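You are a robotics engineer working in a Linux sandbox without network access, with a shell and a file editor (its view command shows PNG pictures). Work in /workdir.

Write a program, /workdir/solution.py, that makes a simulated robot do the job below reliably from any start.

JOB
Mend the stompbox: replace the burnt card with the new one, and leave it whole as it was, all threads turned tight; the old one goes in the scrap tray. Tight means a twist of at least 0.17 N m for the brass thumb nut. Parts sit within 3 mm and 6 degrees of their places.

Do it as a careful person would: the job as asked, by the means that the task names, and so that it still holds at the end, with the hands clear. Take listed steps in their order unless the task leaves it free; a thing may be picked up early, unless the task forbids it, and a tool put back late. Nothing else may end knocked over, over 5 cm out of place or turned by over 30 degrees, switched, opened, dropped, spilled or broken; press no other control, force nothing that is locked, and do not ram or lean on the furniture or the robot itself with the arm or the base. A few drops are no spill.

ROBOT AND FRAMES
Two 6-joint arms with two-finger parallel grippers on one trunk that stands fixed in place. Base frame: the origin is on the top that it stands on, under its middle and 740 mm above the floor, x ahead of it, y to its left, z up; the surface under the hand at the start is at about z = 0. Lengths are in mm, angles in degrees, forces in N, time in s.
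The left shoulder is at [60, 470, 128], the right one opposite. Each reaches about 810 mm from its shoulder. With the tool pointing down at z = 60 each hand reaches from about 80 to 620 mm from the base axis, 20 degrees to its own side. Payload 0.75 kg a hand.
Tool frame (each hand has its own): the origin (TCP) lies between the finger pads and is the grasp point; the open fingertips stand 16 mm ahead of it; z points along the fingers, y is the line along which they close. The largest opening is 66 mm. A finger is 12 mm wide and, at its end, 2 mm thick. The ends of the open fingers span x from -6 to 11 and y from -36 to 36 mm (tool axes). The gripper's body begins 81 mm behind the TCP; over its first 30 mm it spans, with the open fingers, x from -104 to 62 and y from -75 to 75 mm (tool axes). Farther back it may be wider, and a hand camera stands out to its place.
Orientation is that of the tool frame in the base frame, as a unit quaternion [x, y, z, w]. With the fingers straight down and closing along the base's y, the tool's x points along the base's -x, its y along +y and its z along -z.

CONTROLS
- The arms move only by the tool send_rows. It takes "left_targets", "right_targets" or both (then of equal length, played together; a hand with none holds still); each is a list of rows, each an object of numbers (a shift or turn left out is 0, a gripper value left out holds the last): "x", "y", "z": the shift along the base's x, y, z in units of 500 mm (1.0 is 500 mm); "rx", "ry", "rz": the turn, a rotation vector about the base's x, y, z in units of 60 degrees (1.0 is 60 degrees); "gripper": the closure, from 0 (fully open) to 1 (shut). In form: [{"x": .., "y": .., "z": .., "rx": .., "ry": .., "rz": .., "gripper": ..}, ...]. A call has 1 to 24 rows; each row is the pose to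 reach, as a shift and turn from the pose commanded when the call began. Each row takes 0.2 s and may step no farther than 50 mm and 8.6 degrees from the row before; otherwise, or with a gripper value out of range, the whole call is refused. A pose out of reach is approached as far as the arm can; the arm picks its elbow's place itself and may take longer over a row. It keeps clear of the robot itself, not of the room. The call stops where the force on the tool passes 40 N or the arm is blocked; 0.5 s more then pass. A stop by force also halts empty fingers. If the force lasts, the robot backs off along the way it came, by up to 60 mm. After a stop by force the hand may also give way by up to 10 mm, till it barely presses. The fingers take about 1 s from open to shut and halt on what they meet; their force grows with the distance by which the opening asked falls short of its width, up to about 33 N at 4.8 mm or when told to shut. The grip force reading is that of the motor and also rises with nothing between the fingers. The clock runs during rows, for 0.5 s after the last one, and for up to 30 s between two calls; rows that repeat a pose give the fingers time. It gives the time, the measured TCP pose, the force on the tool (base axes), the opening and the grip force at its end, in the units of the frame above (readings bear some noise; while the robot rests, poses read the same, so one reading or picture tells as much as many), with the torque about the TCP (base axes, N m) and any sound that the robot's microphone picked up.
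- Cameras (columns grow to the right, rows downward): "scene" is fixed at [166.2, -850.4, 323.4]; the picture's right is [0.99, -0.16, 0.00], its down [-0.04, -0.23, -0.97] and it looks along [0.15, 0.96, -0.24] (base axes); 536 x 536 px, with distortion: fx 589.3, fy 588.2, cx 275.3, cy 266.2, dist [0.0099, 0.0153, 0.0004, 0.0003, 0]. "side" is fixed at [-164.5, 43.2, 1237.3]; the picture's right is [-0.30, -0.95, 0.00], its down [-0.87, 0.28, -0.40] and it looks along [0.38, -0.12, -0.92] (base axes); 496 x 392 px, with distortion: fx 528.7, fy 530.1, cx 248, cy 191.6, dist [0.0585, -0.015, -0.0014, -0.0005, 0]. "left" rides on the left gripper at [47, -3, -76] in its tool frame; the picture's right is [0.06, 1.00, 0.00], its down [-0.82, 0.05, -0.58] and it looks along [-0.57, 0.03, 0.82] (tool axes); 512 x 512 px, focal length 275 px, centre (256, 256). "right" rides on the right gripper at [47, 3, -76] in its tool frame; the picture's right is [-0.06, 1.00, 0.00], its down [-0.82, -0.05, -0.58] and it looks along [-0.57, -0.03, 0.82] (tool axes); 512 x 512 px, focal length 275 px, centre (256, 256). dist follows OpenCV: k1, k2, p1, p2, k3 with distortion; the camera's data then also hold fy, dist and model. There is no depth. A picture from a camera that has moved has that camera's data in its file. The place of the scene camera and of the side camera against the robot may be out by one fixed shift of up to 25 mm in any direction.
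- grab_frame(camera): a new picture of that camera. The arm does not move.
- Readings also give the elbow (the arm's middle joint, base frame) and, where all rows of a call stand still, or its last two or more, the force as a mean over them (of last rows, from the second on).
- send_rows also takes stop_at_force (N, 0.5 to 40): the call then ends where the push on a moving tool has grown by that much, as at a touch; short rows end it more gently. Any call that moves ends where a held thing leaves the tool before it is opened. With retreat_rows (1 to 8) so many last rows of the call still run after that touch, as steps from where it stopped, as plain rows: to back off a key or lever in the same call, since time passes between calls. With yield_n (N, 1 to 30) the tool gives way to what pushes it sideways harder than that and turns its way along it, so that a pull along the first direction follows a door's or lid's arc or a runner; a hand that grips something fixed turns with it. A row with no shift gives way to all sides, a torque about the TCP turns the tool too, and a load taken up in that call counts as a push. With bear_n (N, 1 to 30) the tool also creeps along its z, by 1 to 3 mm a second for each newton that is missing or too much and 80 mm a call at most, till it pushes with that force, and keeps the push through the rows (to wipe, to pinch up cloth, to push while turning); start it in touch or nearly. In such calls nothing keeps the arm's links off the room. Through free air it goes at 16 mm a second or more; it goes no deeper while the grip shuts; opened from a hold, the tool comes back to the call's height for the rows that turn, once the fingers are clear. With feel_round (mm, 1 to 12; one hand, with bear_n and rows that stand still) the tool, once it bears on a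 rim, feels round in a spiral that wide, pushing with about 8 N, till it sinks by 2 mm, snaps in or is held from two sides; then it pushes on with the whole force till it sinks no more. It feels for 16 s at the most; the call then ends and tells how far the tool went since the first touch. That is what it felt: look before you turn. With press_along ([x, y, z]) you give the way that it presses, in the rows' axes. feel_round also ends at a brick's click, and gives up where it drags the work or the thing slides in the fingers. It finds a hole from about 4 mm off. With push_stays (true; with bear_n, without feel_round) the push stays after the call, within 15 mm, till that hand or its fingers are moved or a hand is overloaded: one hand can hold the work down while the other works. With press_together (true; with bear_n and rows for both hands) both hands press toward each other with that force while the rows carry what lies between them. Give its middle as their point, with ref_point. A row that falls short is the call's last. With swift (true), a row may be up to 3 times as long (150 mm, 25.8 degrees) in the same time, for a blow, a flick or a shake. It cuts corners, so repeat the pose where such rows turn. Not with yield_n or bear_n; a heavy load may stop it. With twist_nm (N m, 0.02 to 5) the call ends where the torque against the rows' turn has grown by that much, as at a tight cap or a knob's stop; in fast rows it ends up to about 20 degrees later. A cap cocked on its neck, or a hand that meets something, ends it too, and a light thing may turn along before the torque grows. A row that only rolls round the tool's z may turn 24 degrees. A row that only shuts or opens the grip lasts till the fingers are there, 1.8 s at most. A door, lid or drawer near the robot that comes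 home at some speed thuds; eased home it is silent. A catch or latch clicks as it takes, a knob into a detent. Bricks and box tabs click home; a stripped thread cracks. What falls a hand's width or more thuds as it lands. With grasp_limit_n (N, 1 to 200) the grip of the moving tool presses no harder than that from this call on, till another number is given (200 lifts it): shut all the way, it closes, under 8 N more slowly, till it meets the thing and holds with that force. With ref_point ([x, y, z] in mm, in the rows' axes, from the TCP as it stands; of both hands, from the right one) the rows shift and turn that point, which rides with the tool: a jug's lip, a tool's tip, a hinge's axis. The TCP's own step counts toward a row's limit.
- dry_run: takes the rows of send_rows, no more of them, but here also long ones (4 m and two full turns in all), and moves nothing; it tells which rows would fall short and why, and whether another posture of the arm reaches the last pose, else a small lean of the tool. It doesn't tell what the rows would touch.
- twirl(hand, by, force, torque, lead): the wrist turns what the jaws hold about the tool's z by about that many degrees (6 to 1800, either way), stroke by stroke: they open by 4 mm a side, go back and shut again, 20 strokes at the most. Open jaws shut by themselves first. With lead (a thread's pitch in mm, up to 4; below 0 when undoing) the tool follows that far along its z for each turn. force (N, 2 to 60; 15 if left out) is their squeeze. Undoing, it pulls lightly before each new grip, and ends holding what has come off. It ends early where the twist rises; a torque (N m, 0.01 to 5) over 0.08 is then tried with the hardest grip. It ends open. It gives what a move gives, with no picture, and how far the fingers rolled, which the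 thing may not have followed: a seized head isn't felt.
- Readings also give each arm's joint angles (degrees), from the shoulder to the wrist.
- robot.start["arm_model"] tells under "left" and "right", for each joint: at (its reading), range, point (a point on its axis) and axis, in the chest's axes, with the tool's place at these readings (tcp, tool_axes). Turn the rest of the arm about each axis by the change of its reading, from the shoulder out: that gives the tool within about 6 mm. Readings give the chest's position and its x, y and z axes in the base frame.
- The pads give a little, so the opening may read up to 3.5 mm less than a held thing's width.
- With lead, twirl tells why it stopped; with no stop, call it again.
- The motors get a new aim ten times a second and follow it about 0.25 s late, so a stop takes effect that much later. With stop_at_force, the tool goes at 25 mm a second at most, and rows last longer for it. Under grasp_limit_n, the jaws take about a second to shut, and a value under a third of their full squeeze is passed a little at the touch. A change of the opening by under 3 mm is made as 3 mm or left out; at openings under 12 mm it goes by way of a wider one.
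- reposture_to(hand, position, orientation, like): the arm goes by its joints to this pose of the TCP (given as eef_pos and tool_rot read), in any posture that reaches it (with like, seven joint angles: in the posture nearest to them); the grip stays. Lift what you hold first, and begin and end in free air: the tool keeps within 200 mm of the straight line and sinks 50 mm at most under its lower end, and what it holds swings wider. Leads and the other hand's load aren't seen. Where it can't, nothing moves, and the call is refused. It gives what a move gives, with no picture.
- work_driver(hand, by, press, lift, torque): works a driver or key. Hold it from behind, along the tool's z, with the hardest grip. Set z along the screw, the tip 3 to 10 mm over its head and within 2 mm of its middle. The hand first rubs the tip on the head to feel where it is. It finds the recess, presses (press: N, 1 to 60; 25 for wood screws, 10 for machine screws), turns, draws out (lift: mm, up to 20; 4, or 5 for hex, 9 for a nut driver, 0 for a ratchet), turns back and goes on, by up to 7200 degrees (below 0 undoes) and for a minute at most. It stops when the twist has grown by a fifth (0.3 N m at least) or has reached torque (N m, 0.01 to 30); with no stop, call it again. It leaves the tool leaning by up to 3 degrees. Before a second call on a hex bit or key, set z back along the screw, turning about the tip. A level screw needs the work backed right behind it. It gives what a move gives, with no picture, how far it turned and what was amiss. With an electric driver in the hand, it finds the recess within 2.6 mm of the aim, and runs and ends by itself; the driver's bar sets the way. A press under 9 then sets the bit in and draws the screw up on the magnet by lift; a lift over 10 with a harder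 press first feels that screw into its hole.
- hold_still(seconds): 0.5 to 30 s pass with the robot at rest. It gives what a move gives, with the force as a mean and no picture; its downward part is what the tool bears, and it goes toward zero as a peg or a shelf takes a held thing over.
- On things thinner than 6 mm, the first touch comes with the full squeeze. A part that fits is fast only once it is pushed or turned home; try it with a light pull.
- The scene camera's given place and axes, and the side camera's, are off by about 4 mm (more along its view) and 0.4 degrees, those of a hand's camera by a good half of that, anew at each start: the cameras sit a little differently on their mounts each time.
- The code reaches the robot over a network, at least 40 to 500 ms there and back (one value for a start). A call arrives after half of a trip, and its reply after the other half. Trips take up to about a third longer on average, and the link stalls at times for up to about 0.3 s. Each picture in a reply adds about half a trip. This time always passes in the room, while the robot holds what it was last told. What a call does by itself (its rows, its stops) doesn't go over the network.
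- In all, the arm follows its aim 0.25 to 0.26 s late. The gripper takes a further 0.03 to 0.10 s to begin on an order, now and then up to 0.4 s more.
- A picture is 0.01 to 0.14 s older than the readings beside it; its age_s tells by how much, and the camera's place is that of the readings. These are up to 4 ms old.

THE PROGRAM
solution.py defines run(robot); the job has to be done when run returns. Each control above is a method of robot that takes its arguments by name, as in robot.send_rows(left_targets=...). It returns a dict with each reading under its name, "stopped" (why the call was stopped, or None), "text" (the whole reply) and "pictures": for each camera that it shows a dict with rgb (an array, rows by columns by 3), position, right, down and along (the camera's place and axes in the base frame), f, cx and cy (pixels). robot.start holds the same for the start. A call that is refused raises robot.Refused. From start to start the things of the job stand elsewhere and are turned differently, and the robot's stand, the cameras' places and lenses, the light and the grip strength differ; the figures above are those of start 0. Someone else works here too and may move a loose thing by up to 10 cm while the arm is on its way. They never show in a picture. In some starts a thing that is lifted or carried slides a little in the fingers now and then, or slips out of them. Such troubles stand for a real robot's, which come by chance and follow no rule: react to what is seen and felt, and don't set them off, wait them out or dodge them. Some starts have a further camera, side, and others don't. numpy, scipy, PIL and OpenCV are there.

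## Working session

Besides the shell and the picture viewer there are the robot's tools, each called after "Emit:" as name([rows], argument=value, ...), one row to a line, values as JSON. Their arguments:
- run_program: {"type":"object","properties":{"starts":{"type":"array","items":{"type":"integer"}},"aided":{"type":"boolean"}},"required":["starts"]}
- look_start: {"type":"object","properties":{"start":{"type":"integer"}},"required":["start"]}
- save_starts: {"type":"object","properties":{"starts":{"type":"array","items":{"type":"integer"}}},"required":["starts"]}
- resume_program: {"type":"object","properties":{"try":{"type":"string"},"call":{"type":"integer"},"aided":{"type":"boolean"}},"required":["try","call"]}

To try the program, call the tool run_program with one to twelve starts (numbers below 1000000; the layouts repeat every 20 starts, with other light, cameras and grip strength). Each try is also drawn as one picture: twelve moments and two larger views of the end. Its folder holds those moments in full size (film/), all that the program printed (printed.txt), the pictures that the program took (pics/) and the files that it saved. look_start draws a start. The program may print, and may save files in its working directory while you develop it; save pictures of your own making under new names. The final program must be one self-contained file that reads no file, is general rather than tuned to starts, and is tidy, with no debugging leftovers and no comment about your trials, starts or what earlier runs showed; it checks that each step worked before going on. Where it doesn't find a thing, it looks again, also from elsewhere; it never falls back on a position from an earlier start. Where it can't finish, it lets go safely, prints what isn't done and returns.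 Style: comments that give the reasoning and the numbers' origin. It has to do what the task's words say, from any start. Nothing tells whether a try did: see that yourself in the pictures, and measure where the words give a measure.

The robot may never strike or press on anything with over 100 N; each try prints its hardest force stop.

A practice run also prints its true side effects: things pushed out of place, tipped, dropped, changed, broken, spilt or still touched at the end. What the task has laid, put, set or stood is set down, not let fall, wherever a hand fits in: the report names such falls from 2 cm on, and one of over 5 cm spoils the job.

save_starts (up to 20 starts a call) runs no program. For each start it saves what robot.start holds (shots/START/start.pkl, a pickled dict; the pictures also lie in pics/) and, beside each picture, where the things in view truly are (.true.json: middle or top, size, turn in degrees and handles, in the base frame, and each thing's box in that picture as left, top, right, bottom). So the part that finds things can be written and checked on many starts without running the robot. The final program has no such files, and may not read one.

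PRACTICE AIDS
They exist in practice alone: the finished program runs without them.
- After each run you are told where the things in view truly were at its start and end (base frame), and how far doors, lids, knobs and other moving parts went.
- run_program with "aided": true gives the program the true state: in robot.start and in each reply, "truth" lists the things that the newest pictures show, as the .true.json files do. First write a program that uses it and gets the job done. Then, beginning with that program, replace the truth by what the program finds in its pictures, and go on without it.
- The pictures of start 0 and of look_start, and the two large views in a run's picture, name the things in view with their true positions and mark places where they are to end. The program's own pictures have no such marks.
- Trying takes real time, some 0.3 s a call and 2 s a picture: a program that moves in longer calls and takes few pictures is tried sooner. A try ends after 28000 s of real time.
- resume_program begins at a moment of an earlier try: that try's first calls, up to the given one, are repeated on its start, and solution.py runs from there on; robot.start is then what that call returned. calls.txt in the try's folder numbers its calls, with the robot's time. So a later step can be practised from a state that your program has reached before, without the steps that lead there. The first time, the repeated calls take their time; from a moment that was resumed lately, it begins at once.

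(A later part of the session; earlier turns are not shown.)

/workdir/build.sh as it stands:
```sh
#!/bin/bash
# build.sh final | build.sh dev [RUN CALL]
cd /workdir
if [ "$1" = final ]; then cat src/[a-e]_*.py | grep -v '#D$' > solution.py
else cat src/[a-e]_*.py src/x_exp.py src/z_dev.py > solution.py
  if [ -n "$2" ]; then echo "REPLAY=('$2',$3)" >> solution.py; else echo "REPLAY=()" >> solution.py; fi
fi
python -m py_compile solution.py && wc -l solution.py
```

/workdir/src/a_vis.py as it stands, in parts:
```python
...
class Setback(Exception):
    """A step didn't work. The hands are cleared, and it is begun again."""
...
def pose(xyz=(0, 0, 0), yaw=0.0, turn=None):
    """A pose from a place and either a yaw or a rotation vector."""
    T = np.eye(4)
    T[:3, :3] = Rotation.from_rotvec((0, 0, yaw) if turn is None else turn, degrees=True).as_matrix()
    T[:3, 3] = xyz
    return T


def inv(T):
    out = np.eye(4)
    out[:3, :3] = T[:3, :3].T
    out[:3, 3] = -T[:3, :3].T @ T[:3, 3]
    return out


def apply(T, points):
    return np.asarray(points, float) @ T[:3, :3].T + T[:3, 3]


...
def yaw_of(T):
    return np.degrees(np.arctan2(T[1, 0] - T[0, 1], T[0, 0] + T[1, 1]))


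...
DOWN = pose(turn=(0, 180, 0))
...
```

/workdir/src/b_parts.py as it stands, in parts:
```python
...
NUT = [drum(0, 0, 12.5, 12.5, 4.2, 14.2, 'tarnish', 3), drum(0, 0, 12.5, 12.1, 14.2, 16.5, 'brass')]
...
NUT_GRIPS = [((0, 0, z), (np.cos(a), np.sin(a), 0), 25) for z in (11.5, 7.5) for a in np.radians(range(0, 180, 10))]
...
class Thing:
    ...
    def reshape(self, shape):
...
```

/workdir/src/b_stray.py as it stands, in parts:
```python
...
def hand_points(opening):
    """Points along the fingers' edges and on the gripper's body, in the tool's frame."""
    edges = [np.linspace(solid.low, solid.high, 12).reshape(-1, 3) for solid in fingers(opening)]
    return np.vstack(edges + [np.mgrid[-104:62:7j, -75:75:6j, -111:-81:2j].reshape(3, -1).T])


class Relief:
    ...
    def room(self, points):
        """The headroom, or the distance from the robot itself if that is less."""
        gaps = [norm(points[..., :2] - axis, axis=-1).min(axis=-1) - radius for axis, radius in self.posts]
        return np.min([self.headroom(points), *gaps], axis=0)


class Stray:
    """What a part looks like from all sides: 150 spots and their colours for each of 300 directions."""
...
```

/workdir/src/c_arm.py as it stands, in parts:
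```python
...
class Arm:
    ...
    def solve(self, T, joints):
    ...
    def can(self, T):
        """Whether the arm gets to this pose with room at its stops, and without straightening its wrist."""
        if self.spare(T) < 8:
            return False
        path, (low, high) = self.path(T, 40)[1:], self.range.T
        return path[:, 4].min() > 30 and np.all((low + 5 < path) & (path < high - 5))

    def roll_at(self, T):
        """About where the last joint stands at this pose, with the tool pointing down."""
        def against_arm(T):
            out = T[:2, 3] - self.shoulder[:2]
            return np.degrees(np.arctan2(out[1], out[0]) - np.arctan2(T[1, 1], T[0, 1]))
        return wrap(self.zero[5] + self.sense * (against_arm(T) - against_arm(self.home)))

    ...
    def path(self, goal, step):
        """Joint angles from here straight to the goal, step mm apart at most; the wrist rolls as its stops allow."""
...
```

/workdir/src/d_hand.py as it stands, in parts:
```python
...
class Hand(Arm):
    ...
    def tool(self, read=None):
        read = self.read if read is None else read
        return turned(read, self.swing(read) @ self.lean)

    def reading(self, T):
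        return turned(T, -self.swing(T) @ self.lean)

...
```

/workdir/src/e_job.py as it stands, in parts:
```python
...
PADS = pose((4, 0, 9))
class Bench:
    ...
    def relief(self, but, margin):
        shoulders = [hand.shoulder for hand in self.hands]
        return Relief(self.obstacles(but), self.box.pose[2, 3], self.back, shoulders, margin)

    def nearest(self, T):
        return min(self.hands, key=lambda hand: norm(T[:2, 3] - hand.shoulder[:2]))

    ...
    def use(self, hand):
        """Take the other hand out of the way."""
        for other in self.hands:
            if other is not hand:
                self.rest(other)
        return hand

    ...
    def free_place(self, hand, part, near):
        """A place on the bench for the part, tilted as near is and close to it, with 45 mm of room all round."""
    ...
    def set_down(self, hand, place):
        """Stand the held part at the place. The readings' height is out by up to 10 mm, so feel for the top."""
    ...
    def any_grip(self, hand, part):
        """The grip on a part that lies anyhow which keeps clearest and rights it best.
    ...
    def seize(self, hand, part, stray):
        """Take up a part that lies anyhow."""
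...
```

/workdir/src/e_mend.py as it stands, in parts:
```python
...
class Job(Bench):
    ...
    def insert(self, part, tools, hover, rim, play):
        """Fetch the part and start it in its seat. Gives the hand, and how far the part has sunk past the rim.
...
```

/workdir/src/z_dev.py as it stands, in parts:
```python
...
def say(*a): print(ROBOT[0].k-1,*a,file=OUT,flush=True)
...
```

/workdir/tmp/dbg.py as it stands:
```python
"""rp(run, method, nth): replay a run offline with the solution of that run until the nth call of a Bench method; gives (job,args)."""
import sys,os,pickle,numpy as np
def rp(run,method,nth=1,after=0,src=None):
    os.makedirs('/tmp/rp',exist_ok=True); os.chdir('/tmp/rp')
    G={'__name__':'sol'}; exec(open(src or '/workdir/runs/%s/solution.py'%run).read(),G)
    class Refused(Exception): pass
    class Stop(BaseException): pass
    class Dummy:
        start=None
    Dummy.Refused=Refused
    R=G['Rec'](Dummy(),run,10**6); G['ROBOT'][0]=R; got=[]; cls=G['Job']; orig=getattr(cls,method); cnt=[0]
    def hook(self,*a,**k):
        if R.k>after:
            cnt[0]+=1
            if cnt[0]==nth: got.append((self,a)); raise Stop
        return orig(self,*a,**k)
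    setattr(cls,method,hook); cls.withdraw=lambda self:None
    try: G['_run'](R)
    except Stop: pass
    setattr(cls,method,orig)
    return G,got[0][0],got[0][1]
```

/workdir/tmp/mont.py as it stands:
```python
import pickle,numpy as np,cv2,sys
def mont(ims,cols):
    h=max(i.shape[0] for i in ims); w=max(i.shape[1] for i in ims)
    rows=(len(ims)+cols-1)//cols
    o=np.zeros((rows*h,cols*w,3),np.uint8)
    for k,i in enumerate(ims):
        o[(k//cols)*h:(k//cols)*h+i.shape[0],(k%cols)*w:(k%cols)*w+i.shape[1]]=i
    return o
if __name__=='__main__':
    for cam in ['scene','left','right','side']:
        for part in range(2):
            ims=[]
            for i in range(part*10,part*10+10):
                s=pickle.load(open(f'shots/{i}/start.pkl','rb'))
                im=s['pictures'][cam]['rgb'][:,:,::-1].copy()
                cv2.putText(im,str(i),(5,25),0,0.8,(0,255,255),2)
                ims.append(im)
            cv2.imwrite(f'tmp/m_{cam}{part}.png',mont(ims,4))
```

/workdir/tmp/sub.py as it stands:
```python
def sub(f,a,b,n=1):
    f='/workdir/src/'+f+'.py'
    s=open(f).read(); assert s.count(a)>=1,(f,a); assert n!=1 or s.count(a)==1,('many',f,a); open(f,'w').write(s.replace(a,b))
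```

Emit:
run_program(starts=[281,287], aided=true)

```text
start 281: the program ran to its end; ended at 1195 s after 723 calls; force stops 0; side effects: none; picture: runs/070_start281/film.png
truly, at the start (base frame, mm): stompbox middle [396.0, 21.0, 29.0], turned -98.0 degrees; stompbox cover middle [428.0, 16.0, 28.0], turned -98.0 degrees; new card middle [353.0, 229.0, 22.0], turned -91.0 degrees; brass thumb nut middle [436.0, 72.0, 55.0], turned -98.0 degrees; brass thumb nut middle [421.0, -39.0, 55.0], turned -98.0 degrees; scrap tray top [348.0, -203.0, 4.0], turned -80.0 degrees; scrap tray middle [348.0, -203.0, 13.0], turned -80.0 degrees; spares board middle [341.0, 229.0, 8.0], turned -91.0 degrees; stompbox leaflet middle [616.0, 0.0, 133.0], turned -80.0 degrees; red synth plug middle [320.0, 455.0, 7.0], turned -90.0 degrees; blue synth plug middle [320.0, -456.0, 7.0], turned -90.0 degrees; red synth plug middle [320.0, 480.0, 7.0], turned -90.0 degrees; red synth lead middle [436.0, 468.0, 2.0]; yellow synth plug middle [320.0, 502.0, 7.0], turned -90.0 degrees; blue synth plug middle [320.0, -481.0, 7.0], turned -90.0 degrees; blue synth lead middle [436.0, -468.0, 2.0]
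truly, at the end (base frame, mm): stompbox middle [397.0, 23.0, 29.0], turned -97.0 degrees; stompbox cover middle [430.0, 18.0, 28.0], turned -97.0 degrees; new card middle [430.0, 19.0, 22.0], turned -97.0 degrees; brass thumb nut middle [437.0, 75.0, 55.0], turned 86.0 degrees; brass thumb nut middle [423.0, -36.0, 55.0], turned 93.0 degrees; burnt card middle [354.0, -205.0, 17.0], turned -79.0 degrees; scrap tray top [348.0, -203.0, 4.0], turned -80.0 degrees; spares board middle [341.0, 229.0, 8.0], turned -91.0 degrees; red synth plug middle [320.0, 455.0, 7.0], turned -90.0 degrees; blue synth plug middle [320.0, -456.0, 7.0], turned -90.0 degrees; red synth plug middle [320.0, 480.0, 7.0], turned -90.0 degrees; scrap tray middle [348.0, -203.0, 13.0], turned -80.0 degrees; blue synth plug middle [320.0, -481.0, 7.0], turned -90.0 degrees; yellow synth plug middle [320.0, 502.0, 7.0], turned -90.0 degrees; green synth plug middle [320.0, -502.0, 7.0], turned -90.0 degrees; yellow synth plug middle [320.0, 526.0, 7.0], turned -90.0 degrees
Setback: the cover slipped out of the fingers.
The stompbox is mended.

start 287: the program ran to its end; ended at 1028 s after 562 calls; force stops 0; side effects: none; picture: runs/070_start287/film.png
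truly, at the start (base frame, mm): stompbox middle [179.0, 66.0, 29.0], turned -59.0 degrees; stompbox cover middle [207.0, 83.0, 28.0], turned -59.0 degrees; new card middle [263.0, 258.0, 22.0], turned -85.0 degrees; brass thumb nut middle [178.0, 131.0, 55.0], turned -59.0 degrees; brass thumb nut middle [236.0, 35.0, 55.0], turned -59.0 degrees; scrap tray top [242.0, -181.0, 4.0], turned -57.0 degrees; stompbox leaflet middle [521.0, 32.0, 133.0], turned -94.0 degrees; spares board middle [251.0, 257.0, 8.0], turned -85.0 degrees; scrap tray middle [242.0, -181.0, 13.0], turned -57.0 degrees; red synth plug middle [220.0, 506.0, 7.0], turned -90.0 degrees; red synth lead middle [336.0, 518.0, 2.0]; red synth plug middle [220.0, 530.0, 7.0], turned -90.0 degrees; yellow synth plug middle [220.0, 552.0, 7.0], turned -90.0 degrees; yellow synth lead middle [336.0, 565.0, 2.0]; yellow synth plug middle [220.0, 577.0, 7.0], turned -90.0 degrees; purple synth plug middle [220.0, 598.0, 7.0], turned -90.0 degrees
truly, at the end (base frame, mm): stompbox middle [177.0, 58.0, 29.0], turned -60.0 degrees; stompbox cover middle [206.0, 74.0, 28.0], turned -59.0 degrees; new card middle [205.0, 74.0, 22.0], turned -60.0 degrees; brass thumb nut middle [177.0, 123.0, 55.0], turned 162.0 degrees; brass thumb nut middle [233.0, 26.0, 55.0], turned 150.0 degrees; burnt card middle [249.0, -180.0, 17.0], turned -57.0 degrees; scrap tray top [242.0, -181.0, 4.0], turned -57.0 degrees; blue synth plug middle [220.0, -405.0, 7.0], turned -90.0 degrees; spares board middle [251.0, 257.0, 8.0], turned -85.0 degrees; blue synth plug middle [220.0, -431.0, 7.0], turned -90.0 degrees; green synth plug middle [220.0, -451.0, 7.0], turned -90.0 degrees; scrap tray middle [242.0, -181.0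, 13.0], turned -57.0 degrees; green synth plug middle [220.0, -477.0, 7.0], turned -90.0 degrees; red synth plug middle [220.0, 506.0, 7.0], turned -90.0 degrees; white synth plug middle [220.0, -497.0, 7.0], turned -90.0 degrees; blue synth lead middle [336.0, -418.0, 2.0]
Setback: the thumb nut was lost from sight.
The stompbox is mended.
```

```bash
cd /workdir && grep -B12 -A8 "lost from sight" runs/070_start287/log.txt | cut -c1-190; echo; grep -B8 -A3 "lost from sight" runs/068_start273/log.txt | cut -c1-190; echo; grep "LOST\|NOT FOUND\|SETBACK" runs/070_start281/log.txt | cut -c1-160; grep -c peck runs/070_start281/log.txt; grep "rim felt\|sunk" runs/070_start281/log.txt
```

```text
303    lower [-0.5  -0.9   5.36] behind 4.7
303    rim felt at -0.2 of 12 [ 1.51 -0.4  -0.17 -0.22 -0.51 -0.08]
303 sunk 12.2
305 ===== put the cover back t=564
305 grip left 0.0 cost 0
308   #42 l saw stompbox 0.99 403 at [167.13  46.7    0.47] -62.4 moved [ 2.14 -4.24 -0.56  0.3 ] lean [-2.01  2.51] spare 190
310   #43 l saw stompbox 0.99 392 at [166.9   46.09   0.74] -62.6 moved [ 0.14 -0.67  0.2  -0.26] lean [-1.92  2.41] spare 202
310    align [-1.45 -1.38  0.16 -0.15  0.11 -0.38]
310    stud 1.0 20 [-0.81 -0.53]
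312   #44 l saw thumb nut 0.98 55 at [140.3  189.47   4.17] -62.6 moved [-1.84  0.99  0.5   0.  ] lean [-1.87  2.51] spare 256
314   #45 LOST TRACK thumb nut 0.00 0
314   #45 NOT FOUND thumb nut 30 None
314 SETBACK the thumb nut was lost from sight
318   #46 l saw spares board 0.96 126 at [265.4  241.9   10.98] -88.5 moved [10.23  2.43  1.36  0.99] lean [-1.87  2.51] spare 214
318   #46 coarse thumb nut 0.51 [128.57 243.39  21.15] tilt 20
322   #48 NOT FOUND stompbox 30 None
324   #49 l saw spares board 0.89 157 at [265.96 236.67  11.83] -88.6 moved [ 4.88 -3.7  -2.37 -0.11] lean [-0.65  2.09] spare 317
324   #49 close thumb nut 0.51 [123.44 243.79  14.83] tilt 6 ([np.float64(1.0), np.float64(1.0), np.float64(1.0)], [np.False_, np.False_, np.False_])
324   stray at [123.56 243.95   6.57] tilt 0 room 58 reach 235
324   truth  [102.96 242.75 110.56] f [0.9, -3.8, -1.8] tq -0.03 w 65.9 0.0 q6 80.2 lag -0.17  brass thu 125,255,9/-178/0 brass thu 297,-28,9/171/0
325   #50 l saw thumb nut 0.97 56 at [124.39 243.18   1.96] 0.0 moved [ 0.83 -0.77 -4.61  0.  ] lean [-0.12  1.92] spare 318

539   #70 r saw stompbox 1.00 369 at [345.61  13.74   2.48] -64.7 moved [-0.47  0.25  0.75 -0.3 ] lean [-3.5  -2.29] spare 11
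539    align [-0.41 -2.02  1.79 -0.14  0.14 -0.25]
539    stud 1.0 20 [-0.18  0.99]
541   #71 r saw thumb nut 0.90 54 at [ 395.94 -117.56    1.86] -64.7 moved [ 1.63 -2.04 -1.59  0.  ] lean [-3.54 -2.17] spare 68
546   #72 r saw thumb nut 0.96 90 at [ 395.98 -117.38    2.63] -64.7 moved [-0.14  0.11  0.77 -0.  ] lean [-3.54 -2.17] spare 93
546    align [ 1.   -1.4   1.06 -0.26 -0.17  0.01]
549   #73 LOST TRACK thumb nut 0.00 0
549   #73 NOT FOUND thumb nut 30 None
549 SETBACK the thumb nut was lost from sight
553   #74 coarse thumb nut 0.45 [ 419.1  -173.54   19.79] tilt 20
560   #77 close thumb nut 0.47 [ 421.85 -174.8    12.26] tilt 8 ([np.float64(1.0), np.float64(1.0), np.float64(1.0)], [np.False_, np.False_, np.False_])
560   stray at [ 421.9  -174.53    3.99] tilt 0 room 47 reach 467

212 SETBACK the cover slipped out of the fingers
216   #25 NOT FOUND thumb nut 30 None
220   #27 NOT FOUND thumb nut 30 None
222   #28 NOT FOUND thumb nut 30 None
223   #29 NOT FOUND cover 30 None
262   #37 LOST TRACK stompbox 0.35 104
12
347    rim felt at 6.5 of 7 [ 3.73  3.48  6.54  0.96 -0.98  0.09]
358 sunk 6.7
402    rim felt at 13.0 of 12 [ 1.16  4.72 12.96  0.81 -0.65  0.43]
421 sunk 13.0
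461    rim felt at 11.9 of 10 [-2.36  5.78 11.91  0.88 -0.45  0.03]
495 sunk 4.0 off axis [-1.39 -0.15  4.22 -0.03  0.01 -0.  ]
619    rim felt at 8.6 of 10 [-4.49 -3.99  8.56  0.44  0.73  0.12]
627 sunk 4.4 off axis [ 2.29 -0.07 -1.68 -0.01  0.06  0.  ]
```

```bash
cd /workdir && awk '$1>=424 && $1<=500' runs/070_start281/log.txt | grep -v "lower" | cut -c1-200; awk '$1>=255 && $1<=268' runs/070_start281/log.txt | cut -c1-200
```

```text
426   #59 l saw stompbox 0.92 393 at [394.74  27.13  -0.58] -97.1 moved [ 1.62 -4.86 -0.21 -0.24] lean [ 1.57 -0.36] spare 23
429   #60 l saw stompbox 0.96 379 at [396.17  26.99  -1.15] -96.7 moved [ 0.01  0.08 -0.22  0.36] lean [ 1.9  -0.74] spare 35
429    align [-0.99  0.54  1.24 -0.27  0.18  0.2 ]
429    stud 0.2 4 [ 0.03 -0.08]
431   #61 l saw thumb nut 0.93 52 at [459.46 147.75   1.91] -96.7 moved [-0.47 -2.69 -0.6   0.  ] lean [ 2.06 -0.82] spare 49
434   #62 l saw thumb nut 0.79 75 at [459.53 148.29   2.08] -96.7 moved [-0.55  0.02  0.17  0.  ] lean [ 2.06 -0.82] spare 72
434    align [-0.23  0.18  0.34 -0.15 -0.11  0.08]
437   #63 l saw thumb nut 0.72 81 at [459.36 148.82   1.99] -96.7 moved [-0.51 -0.23 -0.08 -0.  ] lean [ 2.06 -0.82] spare 78
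437    align [-0.39  1.03 -0.68  0.14  0.17  0.01]
442 hold thumb nut 23.4
444   #64 held thumb nut 0.95 37 moved [-0.12 -1.4   0.    0.02 -0.01 -0.  ] at [-0.39  0.08 22.31] sd [0.21 0.2  0.07 0.7  0.69 0.01]
444 carry [(0, 59), (np.int64(0), 59), (np.int64(0), 83), (np.int64(3), 83), (np.int64(3), 95)] 10
452   #65 held thumb nut 0.88 35 moved [ 0.19 -0.31  0.    0.01 -0.02  0.  ] at [-0.2  -0.24 22.31] sd [0.21 0.18 0.07 0.7  0.7  0.01]
452   #65 l saw stompbox 0.95 377 at [396.42  27.04  -1.09] -96.8 moved [ 0.06 -0.05  0.23 -0.04] lean [ 2.06 -0.82] spare 35
452    align [ 0.35  0.34  0.21 -0.26 -0.13  0.09]
461    rim felt at 11.9 of 10 [-2.36  5.78 11.91  0.88 -0.45  0.03]
467    peck [0. 0.] [-0.71  1.28  9.9   0.19 -0.17  0.15]
473    peck [0. 0.] [-0.24 -1.28 10.3   0.18 -0.05 -0.07]
479    peck [0.2 0. ] [ 1.76  0.96 10.2   0.43 -0.38 -0.08]
482    peck [0. 0.] [ 0.84 -0.2  10.1   0.31 -0.28 -0.08]
488    peck [-0.2  0.2] [ 1.64  1.15 10.    0.43 -0.38 -0.2 ]
492    peck [-0.2  0.2] [-1.34 -1.    6.09 -0.05  0.05  0.16]
495 sunk 4.0 off axis [-1.39 -0.15  4.22 -0.03  0.01 -0.  ]
498    wind 5.5
256 tray score 1.00
256   #34 r saw scrap tray 0.00 0 at [ 348.27 -201.13   -0.  ] -76.0 moved [  0. -18.   0.   4.] lean [3.25 1.83] spare 135
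258   #35 r saw stompbox 0.71 256 at [394.41  24.89   2.84] -97.4 moved [ 1.95 -4.35  3.17  1.12] lean [3.25 1.83] spare 16
260   #36 r saw stompbox 0.50 177 at [390.76  23.64   3.69] -96.8 moved [ 0.14  0.8  -0.4   0.59] lean [4.43 3.23] spare 39
260    align [ 0.61 -0.79 -2.    0.44  0.08  0.69]
262   #37 LOST TRACK stompbox 0.35 104
262   #37 r saw stompbox 0.70 209 at [389.77  28.17   1.27] -95.3 moved [-4.57 -1.05 -2.59  1.47] lean [4.63 3.47] spare 46
262    align [ 2.08  5.34 -3.42 -1.08  2.25  1.4 ]
265   #38 r saw stompbox 0.66 197 at [392.33  28.76  -0.41] -95.6 moved [ 0.38  0.29 -0.59 -0.28] lean [3.52 1.59] spare 34
265    align [ 0.66 -1.6  -0.14 -0.4   0.23 -0.26]
268   #39 r saw stompbox 0.63 186 at [392.49  29.03  -0.44] -95.6 moved [-0.05  0.07  0.02 -0.01] lean [3.58 1.37] spare 33
268    align [-0.18 -0.5  -0.04 -0.15  0.23  0.07]
```

```bash
cd /workdir && cat > tmp/t90.py <<'E'
import sys,time; sys.path.insert(0,'/workdir/tmp')
from dbg import *
run=sys.argv[1]
G,job,args=rp(run,'fit_nut',1)
globals().update({k:v for k,v in G.items() if not k.startswith('__')})
if len(sys.argv)>2:
    H={'__name__':'x'}; src=''.join(open(f).read() for f in sorted(__import__('glob').glob('/workdir/src/[a-e]_*.py')))
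    exec('\n'.join(l for l in src.split('\n') if not l.endswith('#D')),H)
    job.any_grip=H['Bench'].any_grip.__get__(job)
    for n in job.nuts: n.grips=H['NUT_GRIPS']
G['say']=lambda *a:None
nut=job.nuts[0]; nut.reshape(NUT)
print('box',job.box.pose[:3,3],yaw_of(job.box.pose),'back',job.back)
for h in job.hands:
    h.read=h.reading(pose((380,40*h.outward,120))@DOWN); h.joints=h.solve(h.read,h.joints)
from multiprocessing import Pool
def one(a):
    bx,by,kind,yaw=a
    m=apply(job.box.pose,(bx,by,0))
    if kind=='up': T=pose(m)
    else: T=pose(m+(0,0,12.4),yaw_of(job.box.pose)+yaw)@pose(turn=(90,0,0))@pose((0,0,-10.7))
    nut.pose=T; nut.missed=[]; nut.astray=True
    try: t,w,s=job.any_grip(job.nearest(T),nut); return a,m,w
    except Exception as e: return a,m,0
cases=[(bx,by,k,y) for bx,by in [(x,y) for x in (-80,-40,0,40,80) for y in (78,100)]+[(x,y) for x in (-90,90) for y in (0,40)] for k,y in (('up',0),('side',0),('side',45),('side',90),('side',135))]
with Pool(8) as p: R=p.map(one,cases)
for i in range(0,len(R),5): print(R[i][0][:2],np.round(R[i][1][:2]),[r[2] for r in R[i:i+5]])
E
nproc; time python tmp/t90.py 070_start281
```

```text
2
Setback: the cover slipped out of the fingers.
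Not done: tighten the first nut; tighten the second nut; see that the burnt card is still in the tray.
box [399.75  28.16  -0.37] -96.82862319208725 back 510.03692345442334
(-80, 78) [487.  98.] [25, 25, 25, 0, 0]
(-80, 100) [509.  96.] [25, 25, 25, 0, 0]
(-40, 78) [482.  59.] [0, 25, 0, 0, 0]
(-40, 100) [504.  56.] [25, 25, 25, 0, 0]
(0, 78) [477.  19.] [0, 25, 0, 0, 0]
(0, 100) [499.  16.] [25, 25, 0, 0, 0]
(40, 78) [472. -21.] [0, 25, 0, 0, 0]
(40, 100) [494. -23.] [25, 25, 25, 0, 25]
(80, 78) [468. -61.] [25, 25, 0, 0, 25]
(80, 100) [490. -63.] [25, 25, 25, 25, 25]
(-90, 0) [410. 118.] [25, 0, 0, 25, 25]
(-90, 40) [450. 113.] [25, 0, 0, 25, 0]
(90, 0) [389. -61.] [25, 0, 25, 25, 0]
(90, 40) [429. -66.] [25, 0, 0, 25, 0]
real	2m1.316s
user	3m22.587s
sys	0m1.490s
```

```bash
cd /workdir/tmp && ls *.py | tr '\n' ' '; cat w.py | head -30; cat v.py 2>/dev/null | head -30
```

```text
boxmv.py calls.py dbg.py ds.py dump.py e1.py e2.py e3.py e4.py e5.py e6.py e7.py e8.py e80.py e81.py e9.py ends.py mont.py nd.py nd2.py nd3.py nd4.py nd5.py nd6.py ov.py pj.py pk.py replay.py smp.py sol_keep.py sub.py t1.py t10.py t11.py t12.py t13.py t14.py t15.py t16.py t17.py t18.py t19.py t2.py t20.py t21.py t22.py t23.py t24.py t25.py t26.py t27.py t3.py t30.py t31.py t32.py t33.py t34.py t35.py t36.py t37.py t38.py t39.py t4.py t40.py t41.py t42.py t43.py t44.py t5.py t50.py t51.py t52.py t53.py t54.py t55.py t56.py t57.py t6.py t60.py t61.py t62.py t63.py t64.py t7.py t70.py t71.py t72.py t73.py t74.py t75.py t76.py t77.py t78.py t79.py t8.py t80.py t81.py t82.py t9.py t90.py u.py vf.py vl.py vm.py vs.py vz.py w.py import sys,pickle,json,time
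sys.path[:0]=['/workdir/tmp']
from mont import mont
for f in ('a_vis','b_parts','b_stray'): exec(open(f'/workdir/src/{f}.py').read())
np.set_printoptions(suppress=True,linewidth=200,precision=2)
_init=View.__init__
def _i(self,p): _init(self,p); self.rgb=p['rgb']
View.__init__=_i
src=open('/workdir/tmp/u.py').read(); exec(src[src.index('def draw'):])
def view(e):
    v=View(e['pic']); v.front=[(fingers(e['w']),inv(e.get('mount',mount(e['hand']))))]; return v
```

```bash
cd /workdir/tmp && cat vl.py | head -20; python vl.py 070_start281 35 36 37 38 2>&1 | tail -3
```

```text
import pickle,sys,cv2,numpy as np
sys.path.insert(0,'/workdir/tmp')
from mont import mont
log=pickle.load(open(sys.argv[1],'rb'))
idx=eval(sys.argv[2]); cols=int(sys.argv[3]); sc=float(sys.argv[4]) if len(sys.argv)>4 else 1
ims=[]
for i in idx:
    im=log[i]['pic']['rgb'][:,:,::-1].copy()
    if len(sys.argv)>5:
        x0,y0,x1,y1=eval(sys.argv[5]); im=im[y0:y1,x0:x1]
    im=cv2.resize(im,None,fx=sc,fy=sc,interpolation=cv2.INTER_CUBIC if sc>=1 else cv2.INTER_AREA)
    cv2.putText(im,f"{i} {log[i]['tag']}",(5,18),0,0.55,(0,255,255),2)
    ims.append(im)
cv2.imwrite('/workdir/tmp/v.png',mont(ims,cols))
    log=pickle.load(open(sys.argv[1],'rb'))
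                    ~~~~^^^^^^^^^^^^^^^^^^
FileNotFoundError: [Errno 2] No such file or directory: '070_start281'
```

```bash
cd /workdir/tmp && cat vf.py | head -20; python vf.py /workdir/runs/070_start281/log.pkl "[35,36,37,38]" 2 1.2 2>&1 | tail -3
```

```text
import sys
from w import *
import glob
run=glob.glob('/workdir/runs/'+sys.argv[1]+'*')[0]
log=pickle.load(open(run+'/log.pkl','rb')); idx=eval(sys.argv[2]); cols=int(sys.argv[3]); sc=float(sys.argv[4]) if len(sys.argv)>4 else 1
crop=eval(sys.argv[5]) if len(sys.argv)>5 else None
ims=[]
for i in idx:
    e=log[i]; v=view(e); Fs=[]
    for name,T,share,dbg,prior in e['fits']:
        F=Fit(T)
        if dbg is not None and len(sys.argv)<7: F.dbg=dbg
        Fs.append(F)
    ims.append(draw(v,Fs,sc,crop,f"#{i%len(log)} c{e['tag']} "+' '.join('%.2f'%f[2] for f in e['fits'])))
show(ims,cols)
    run=glob.glob('/workdir/runs/'+sys.argv[1]+'*')[0]
        ~~~~~~~~~~~~~~~~~~~~~~~~~~~~~~~~~~~~~~~~~~~^^^
IndexError: list index out of range
```

```bash
cd /workdir/tmp && python vf.py 070_start281 "[35,36,37,38]" 2 1.2 2>&1 | tail -3
```

```text
(no output)
```

View /workdir/tmp/v.png

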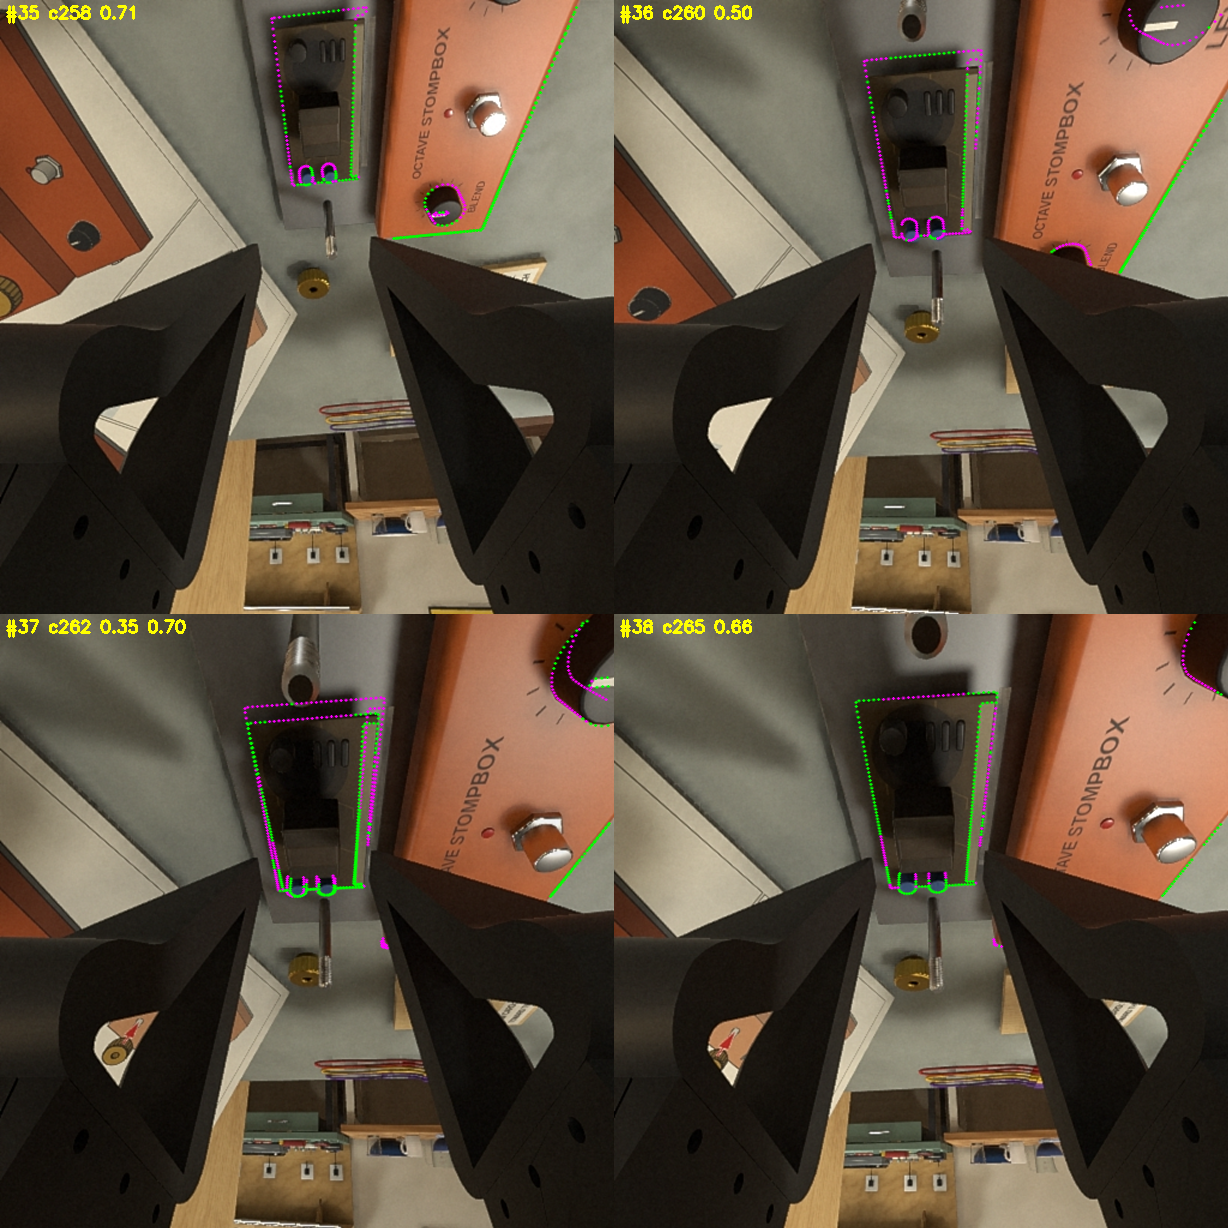

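```bash
cd /workdir && PYTHONPATH=tmp python - <<'E'
from sub import sub
sub('b_parts',"""for a in np.radians(range(0, 180, 10))]
""","""for a in np.radians(range(0, 180, 10))]
NUT_GRIPS += [((0, 0, 8.25), (0, 0, 1), 16.5)]
""")
sub('e_job',"""                # From less than 60 mm the camera""","""                # Taken by its top and bottom, a part would be set down on a finger.
                cost += 40 * abs(closing[2])
                # From less than 60 mm the camera""")
E
sed -i 's/^G\[.say.\]=lambda/for n in job.nuts: n.grips=list(n.grips)\nG["say"]=lambda/; s/Pool(8)/Pool(2)/' tmp/t90.py; time python tmp/t90.py 070_start281 new | tail -15; time python tmp/t90.py 070_start287 new | tail -15
```

```text
box [399.75  28.16  -0.37] -96.82862319208725 back 510.03692345442334
(-80, 78) [487.  98.] [25, 25, 25, 0, 16.5]
(-80, 100) [509.  96.] [25, 25, 25, 16.5, 16.5]
(-40, 78) [482.  59.] [0, 25, 0, 0, 0]
(-40, 100) [504.  56.] [25, 25, 25, 16.5, 0]
(0, 78) [477.  19.] [0, 25, 0, 0, 0]
(0, 100) [499.  16.] [25, 25, 0, 16.5, 0]
(40, 78) [472. -21.] [0, 25, 0, 0, 0]
(40, 100) [494. -23.] [25, 25, 25, 16.5, 25]
(80, 78) [468. -61.] [25, 25, 16.5, 16.5, 25]
(80, 100) [490. -63.] [25, 25, 25, 25, 25]
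(-90, 0) [410. 118.] [25, 16.5, 0, 25, 25]
(-90, 40) [450. 113.] [25, 16.5, 0, 25, 0]
(90, 0) [389. -61.] [25, 16.5, 25, 25, 0]
(90, 40) [429. -66.] [25, 16.5, 0, 25, 0]
box [169.91  50.55   1.03] -62.67550850266979 back 425.0
(-80, 78) [202. 157.] [25, 25, 25, 16.5, 16.5]
(-80, 100) [222. 168.] [25, 25, 25, 25, 25]
(-40, 78) [221. 122.] [25, 25, 16.5, 16.5, 25]
(-40, 100) [240. 132.] [25, 25, 25, 25, 25]
(0, 78) [239.  86.] [25, 25, 25, 16.5, 25]
(0, 100) [259.  96.] [25, 25, 25, 25, 25]
(40, 78) [258.  51.] [25, 25, 16.5, 16.5, 25]
(40, 100) [277.  61.] [25, 25, 25, 25, 25]
(80, 78) [276.  15.] [25, 25, 16.5, 16.5, 25]
(80, 100) [295.  25.] [25, 25, 25, 25, 25]
(-90, 0) [129. 131.] [25, 16.5, 0, 25, 25]
(-90, 40) [164. 149.] [25, 16.5, 0, 25, 0]
(90, 0) [211. -29.] [25, 16.5, 25, 25, 0]
(90, 40) [247. -11.] [25, 16.5, 0, 25, 0]
real	1m50.090s
user	3m4.708s
sys	0m1.073s

real	1m30.234s
user	2m39.278s
sys	0m0.392s
```

```bash
cd /workdir && cat > src/x_exp.py <<'E'

def experiment(job): pass
SEED=0
def DROP(part,S): return None

F2=dict(done=False)
def flip(job):
    part=job.nuts[0]; hand=job.use(job.nearest(part.pose)); stray=Stray(part.whole)
    opts=[]; relief=job.relief(part,3)
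    for yaw,p in product(range(0,360,30),(45,-45)):
        t=pose((0,0,11.5),yaw)@pose(turn=(0,p,0))@DOWN@inv(PADS); T=part.pose@t
        if all(hand.can(hand.reading(T@pose((0,0,-b)))) for b in (0,45)):
            opts.append((min(10,min(relief.room(apply(T,hand_points(40)-(0,0,b))) for b in (0,20,45)))-0.01*abs(hand.roll_at(T)),yaw,p,t))
    if not opts: return False
    _,yaw,p,t=max(opts,key=lambda o:o[0])
    job.any_grip=lambda h,p:(t,25,np.eye(4))
    try: job.seize(hand,part,stray)
    finally: del job.any_grip
    now=hand.tool()@hand.grip
    near=now@pose(yaw=yaw)@pose(turn=(0,-2*p,0))@pose(yaw=-yaw)
    try: job.set_down(hand,job.free_place(hand,part,near))
    except Setback as e: say('flip',e)
    part.astray=True
    full=part.grips; ag=job.any_grip
    def once(h,p):
        del job.any_grip; p.grips=full[-1:]
        try: return ag(h,p)
        finally: p.grips=full
    job.any_grip=once
    return True
_ton=Job.take_off_nut
def take_off_nut(self,nut):
    _ton(self,nut)
    if not F2['done']:
        F2['done']=True
        if flip(self): raise Setback('FLIPPED')
    say('END'); raise KeyboardInterrupt
Job.take_off_nut=take_off_nut
_r0=run
def run(robot):
    try: _r0(robot)
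    except KeyboardInterrupt: pass
E
./build.sh dev
```

```text
2075 solution.py
```

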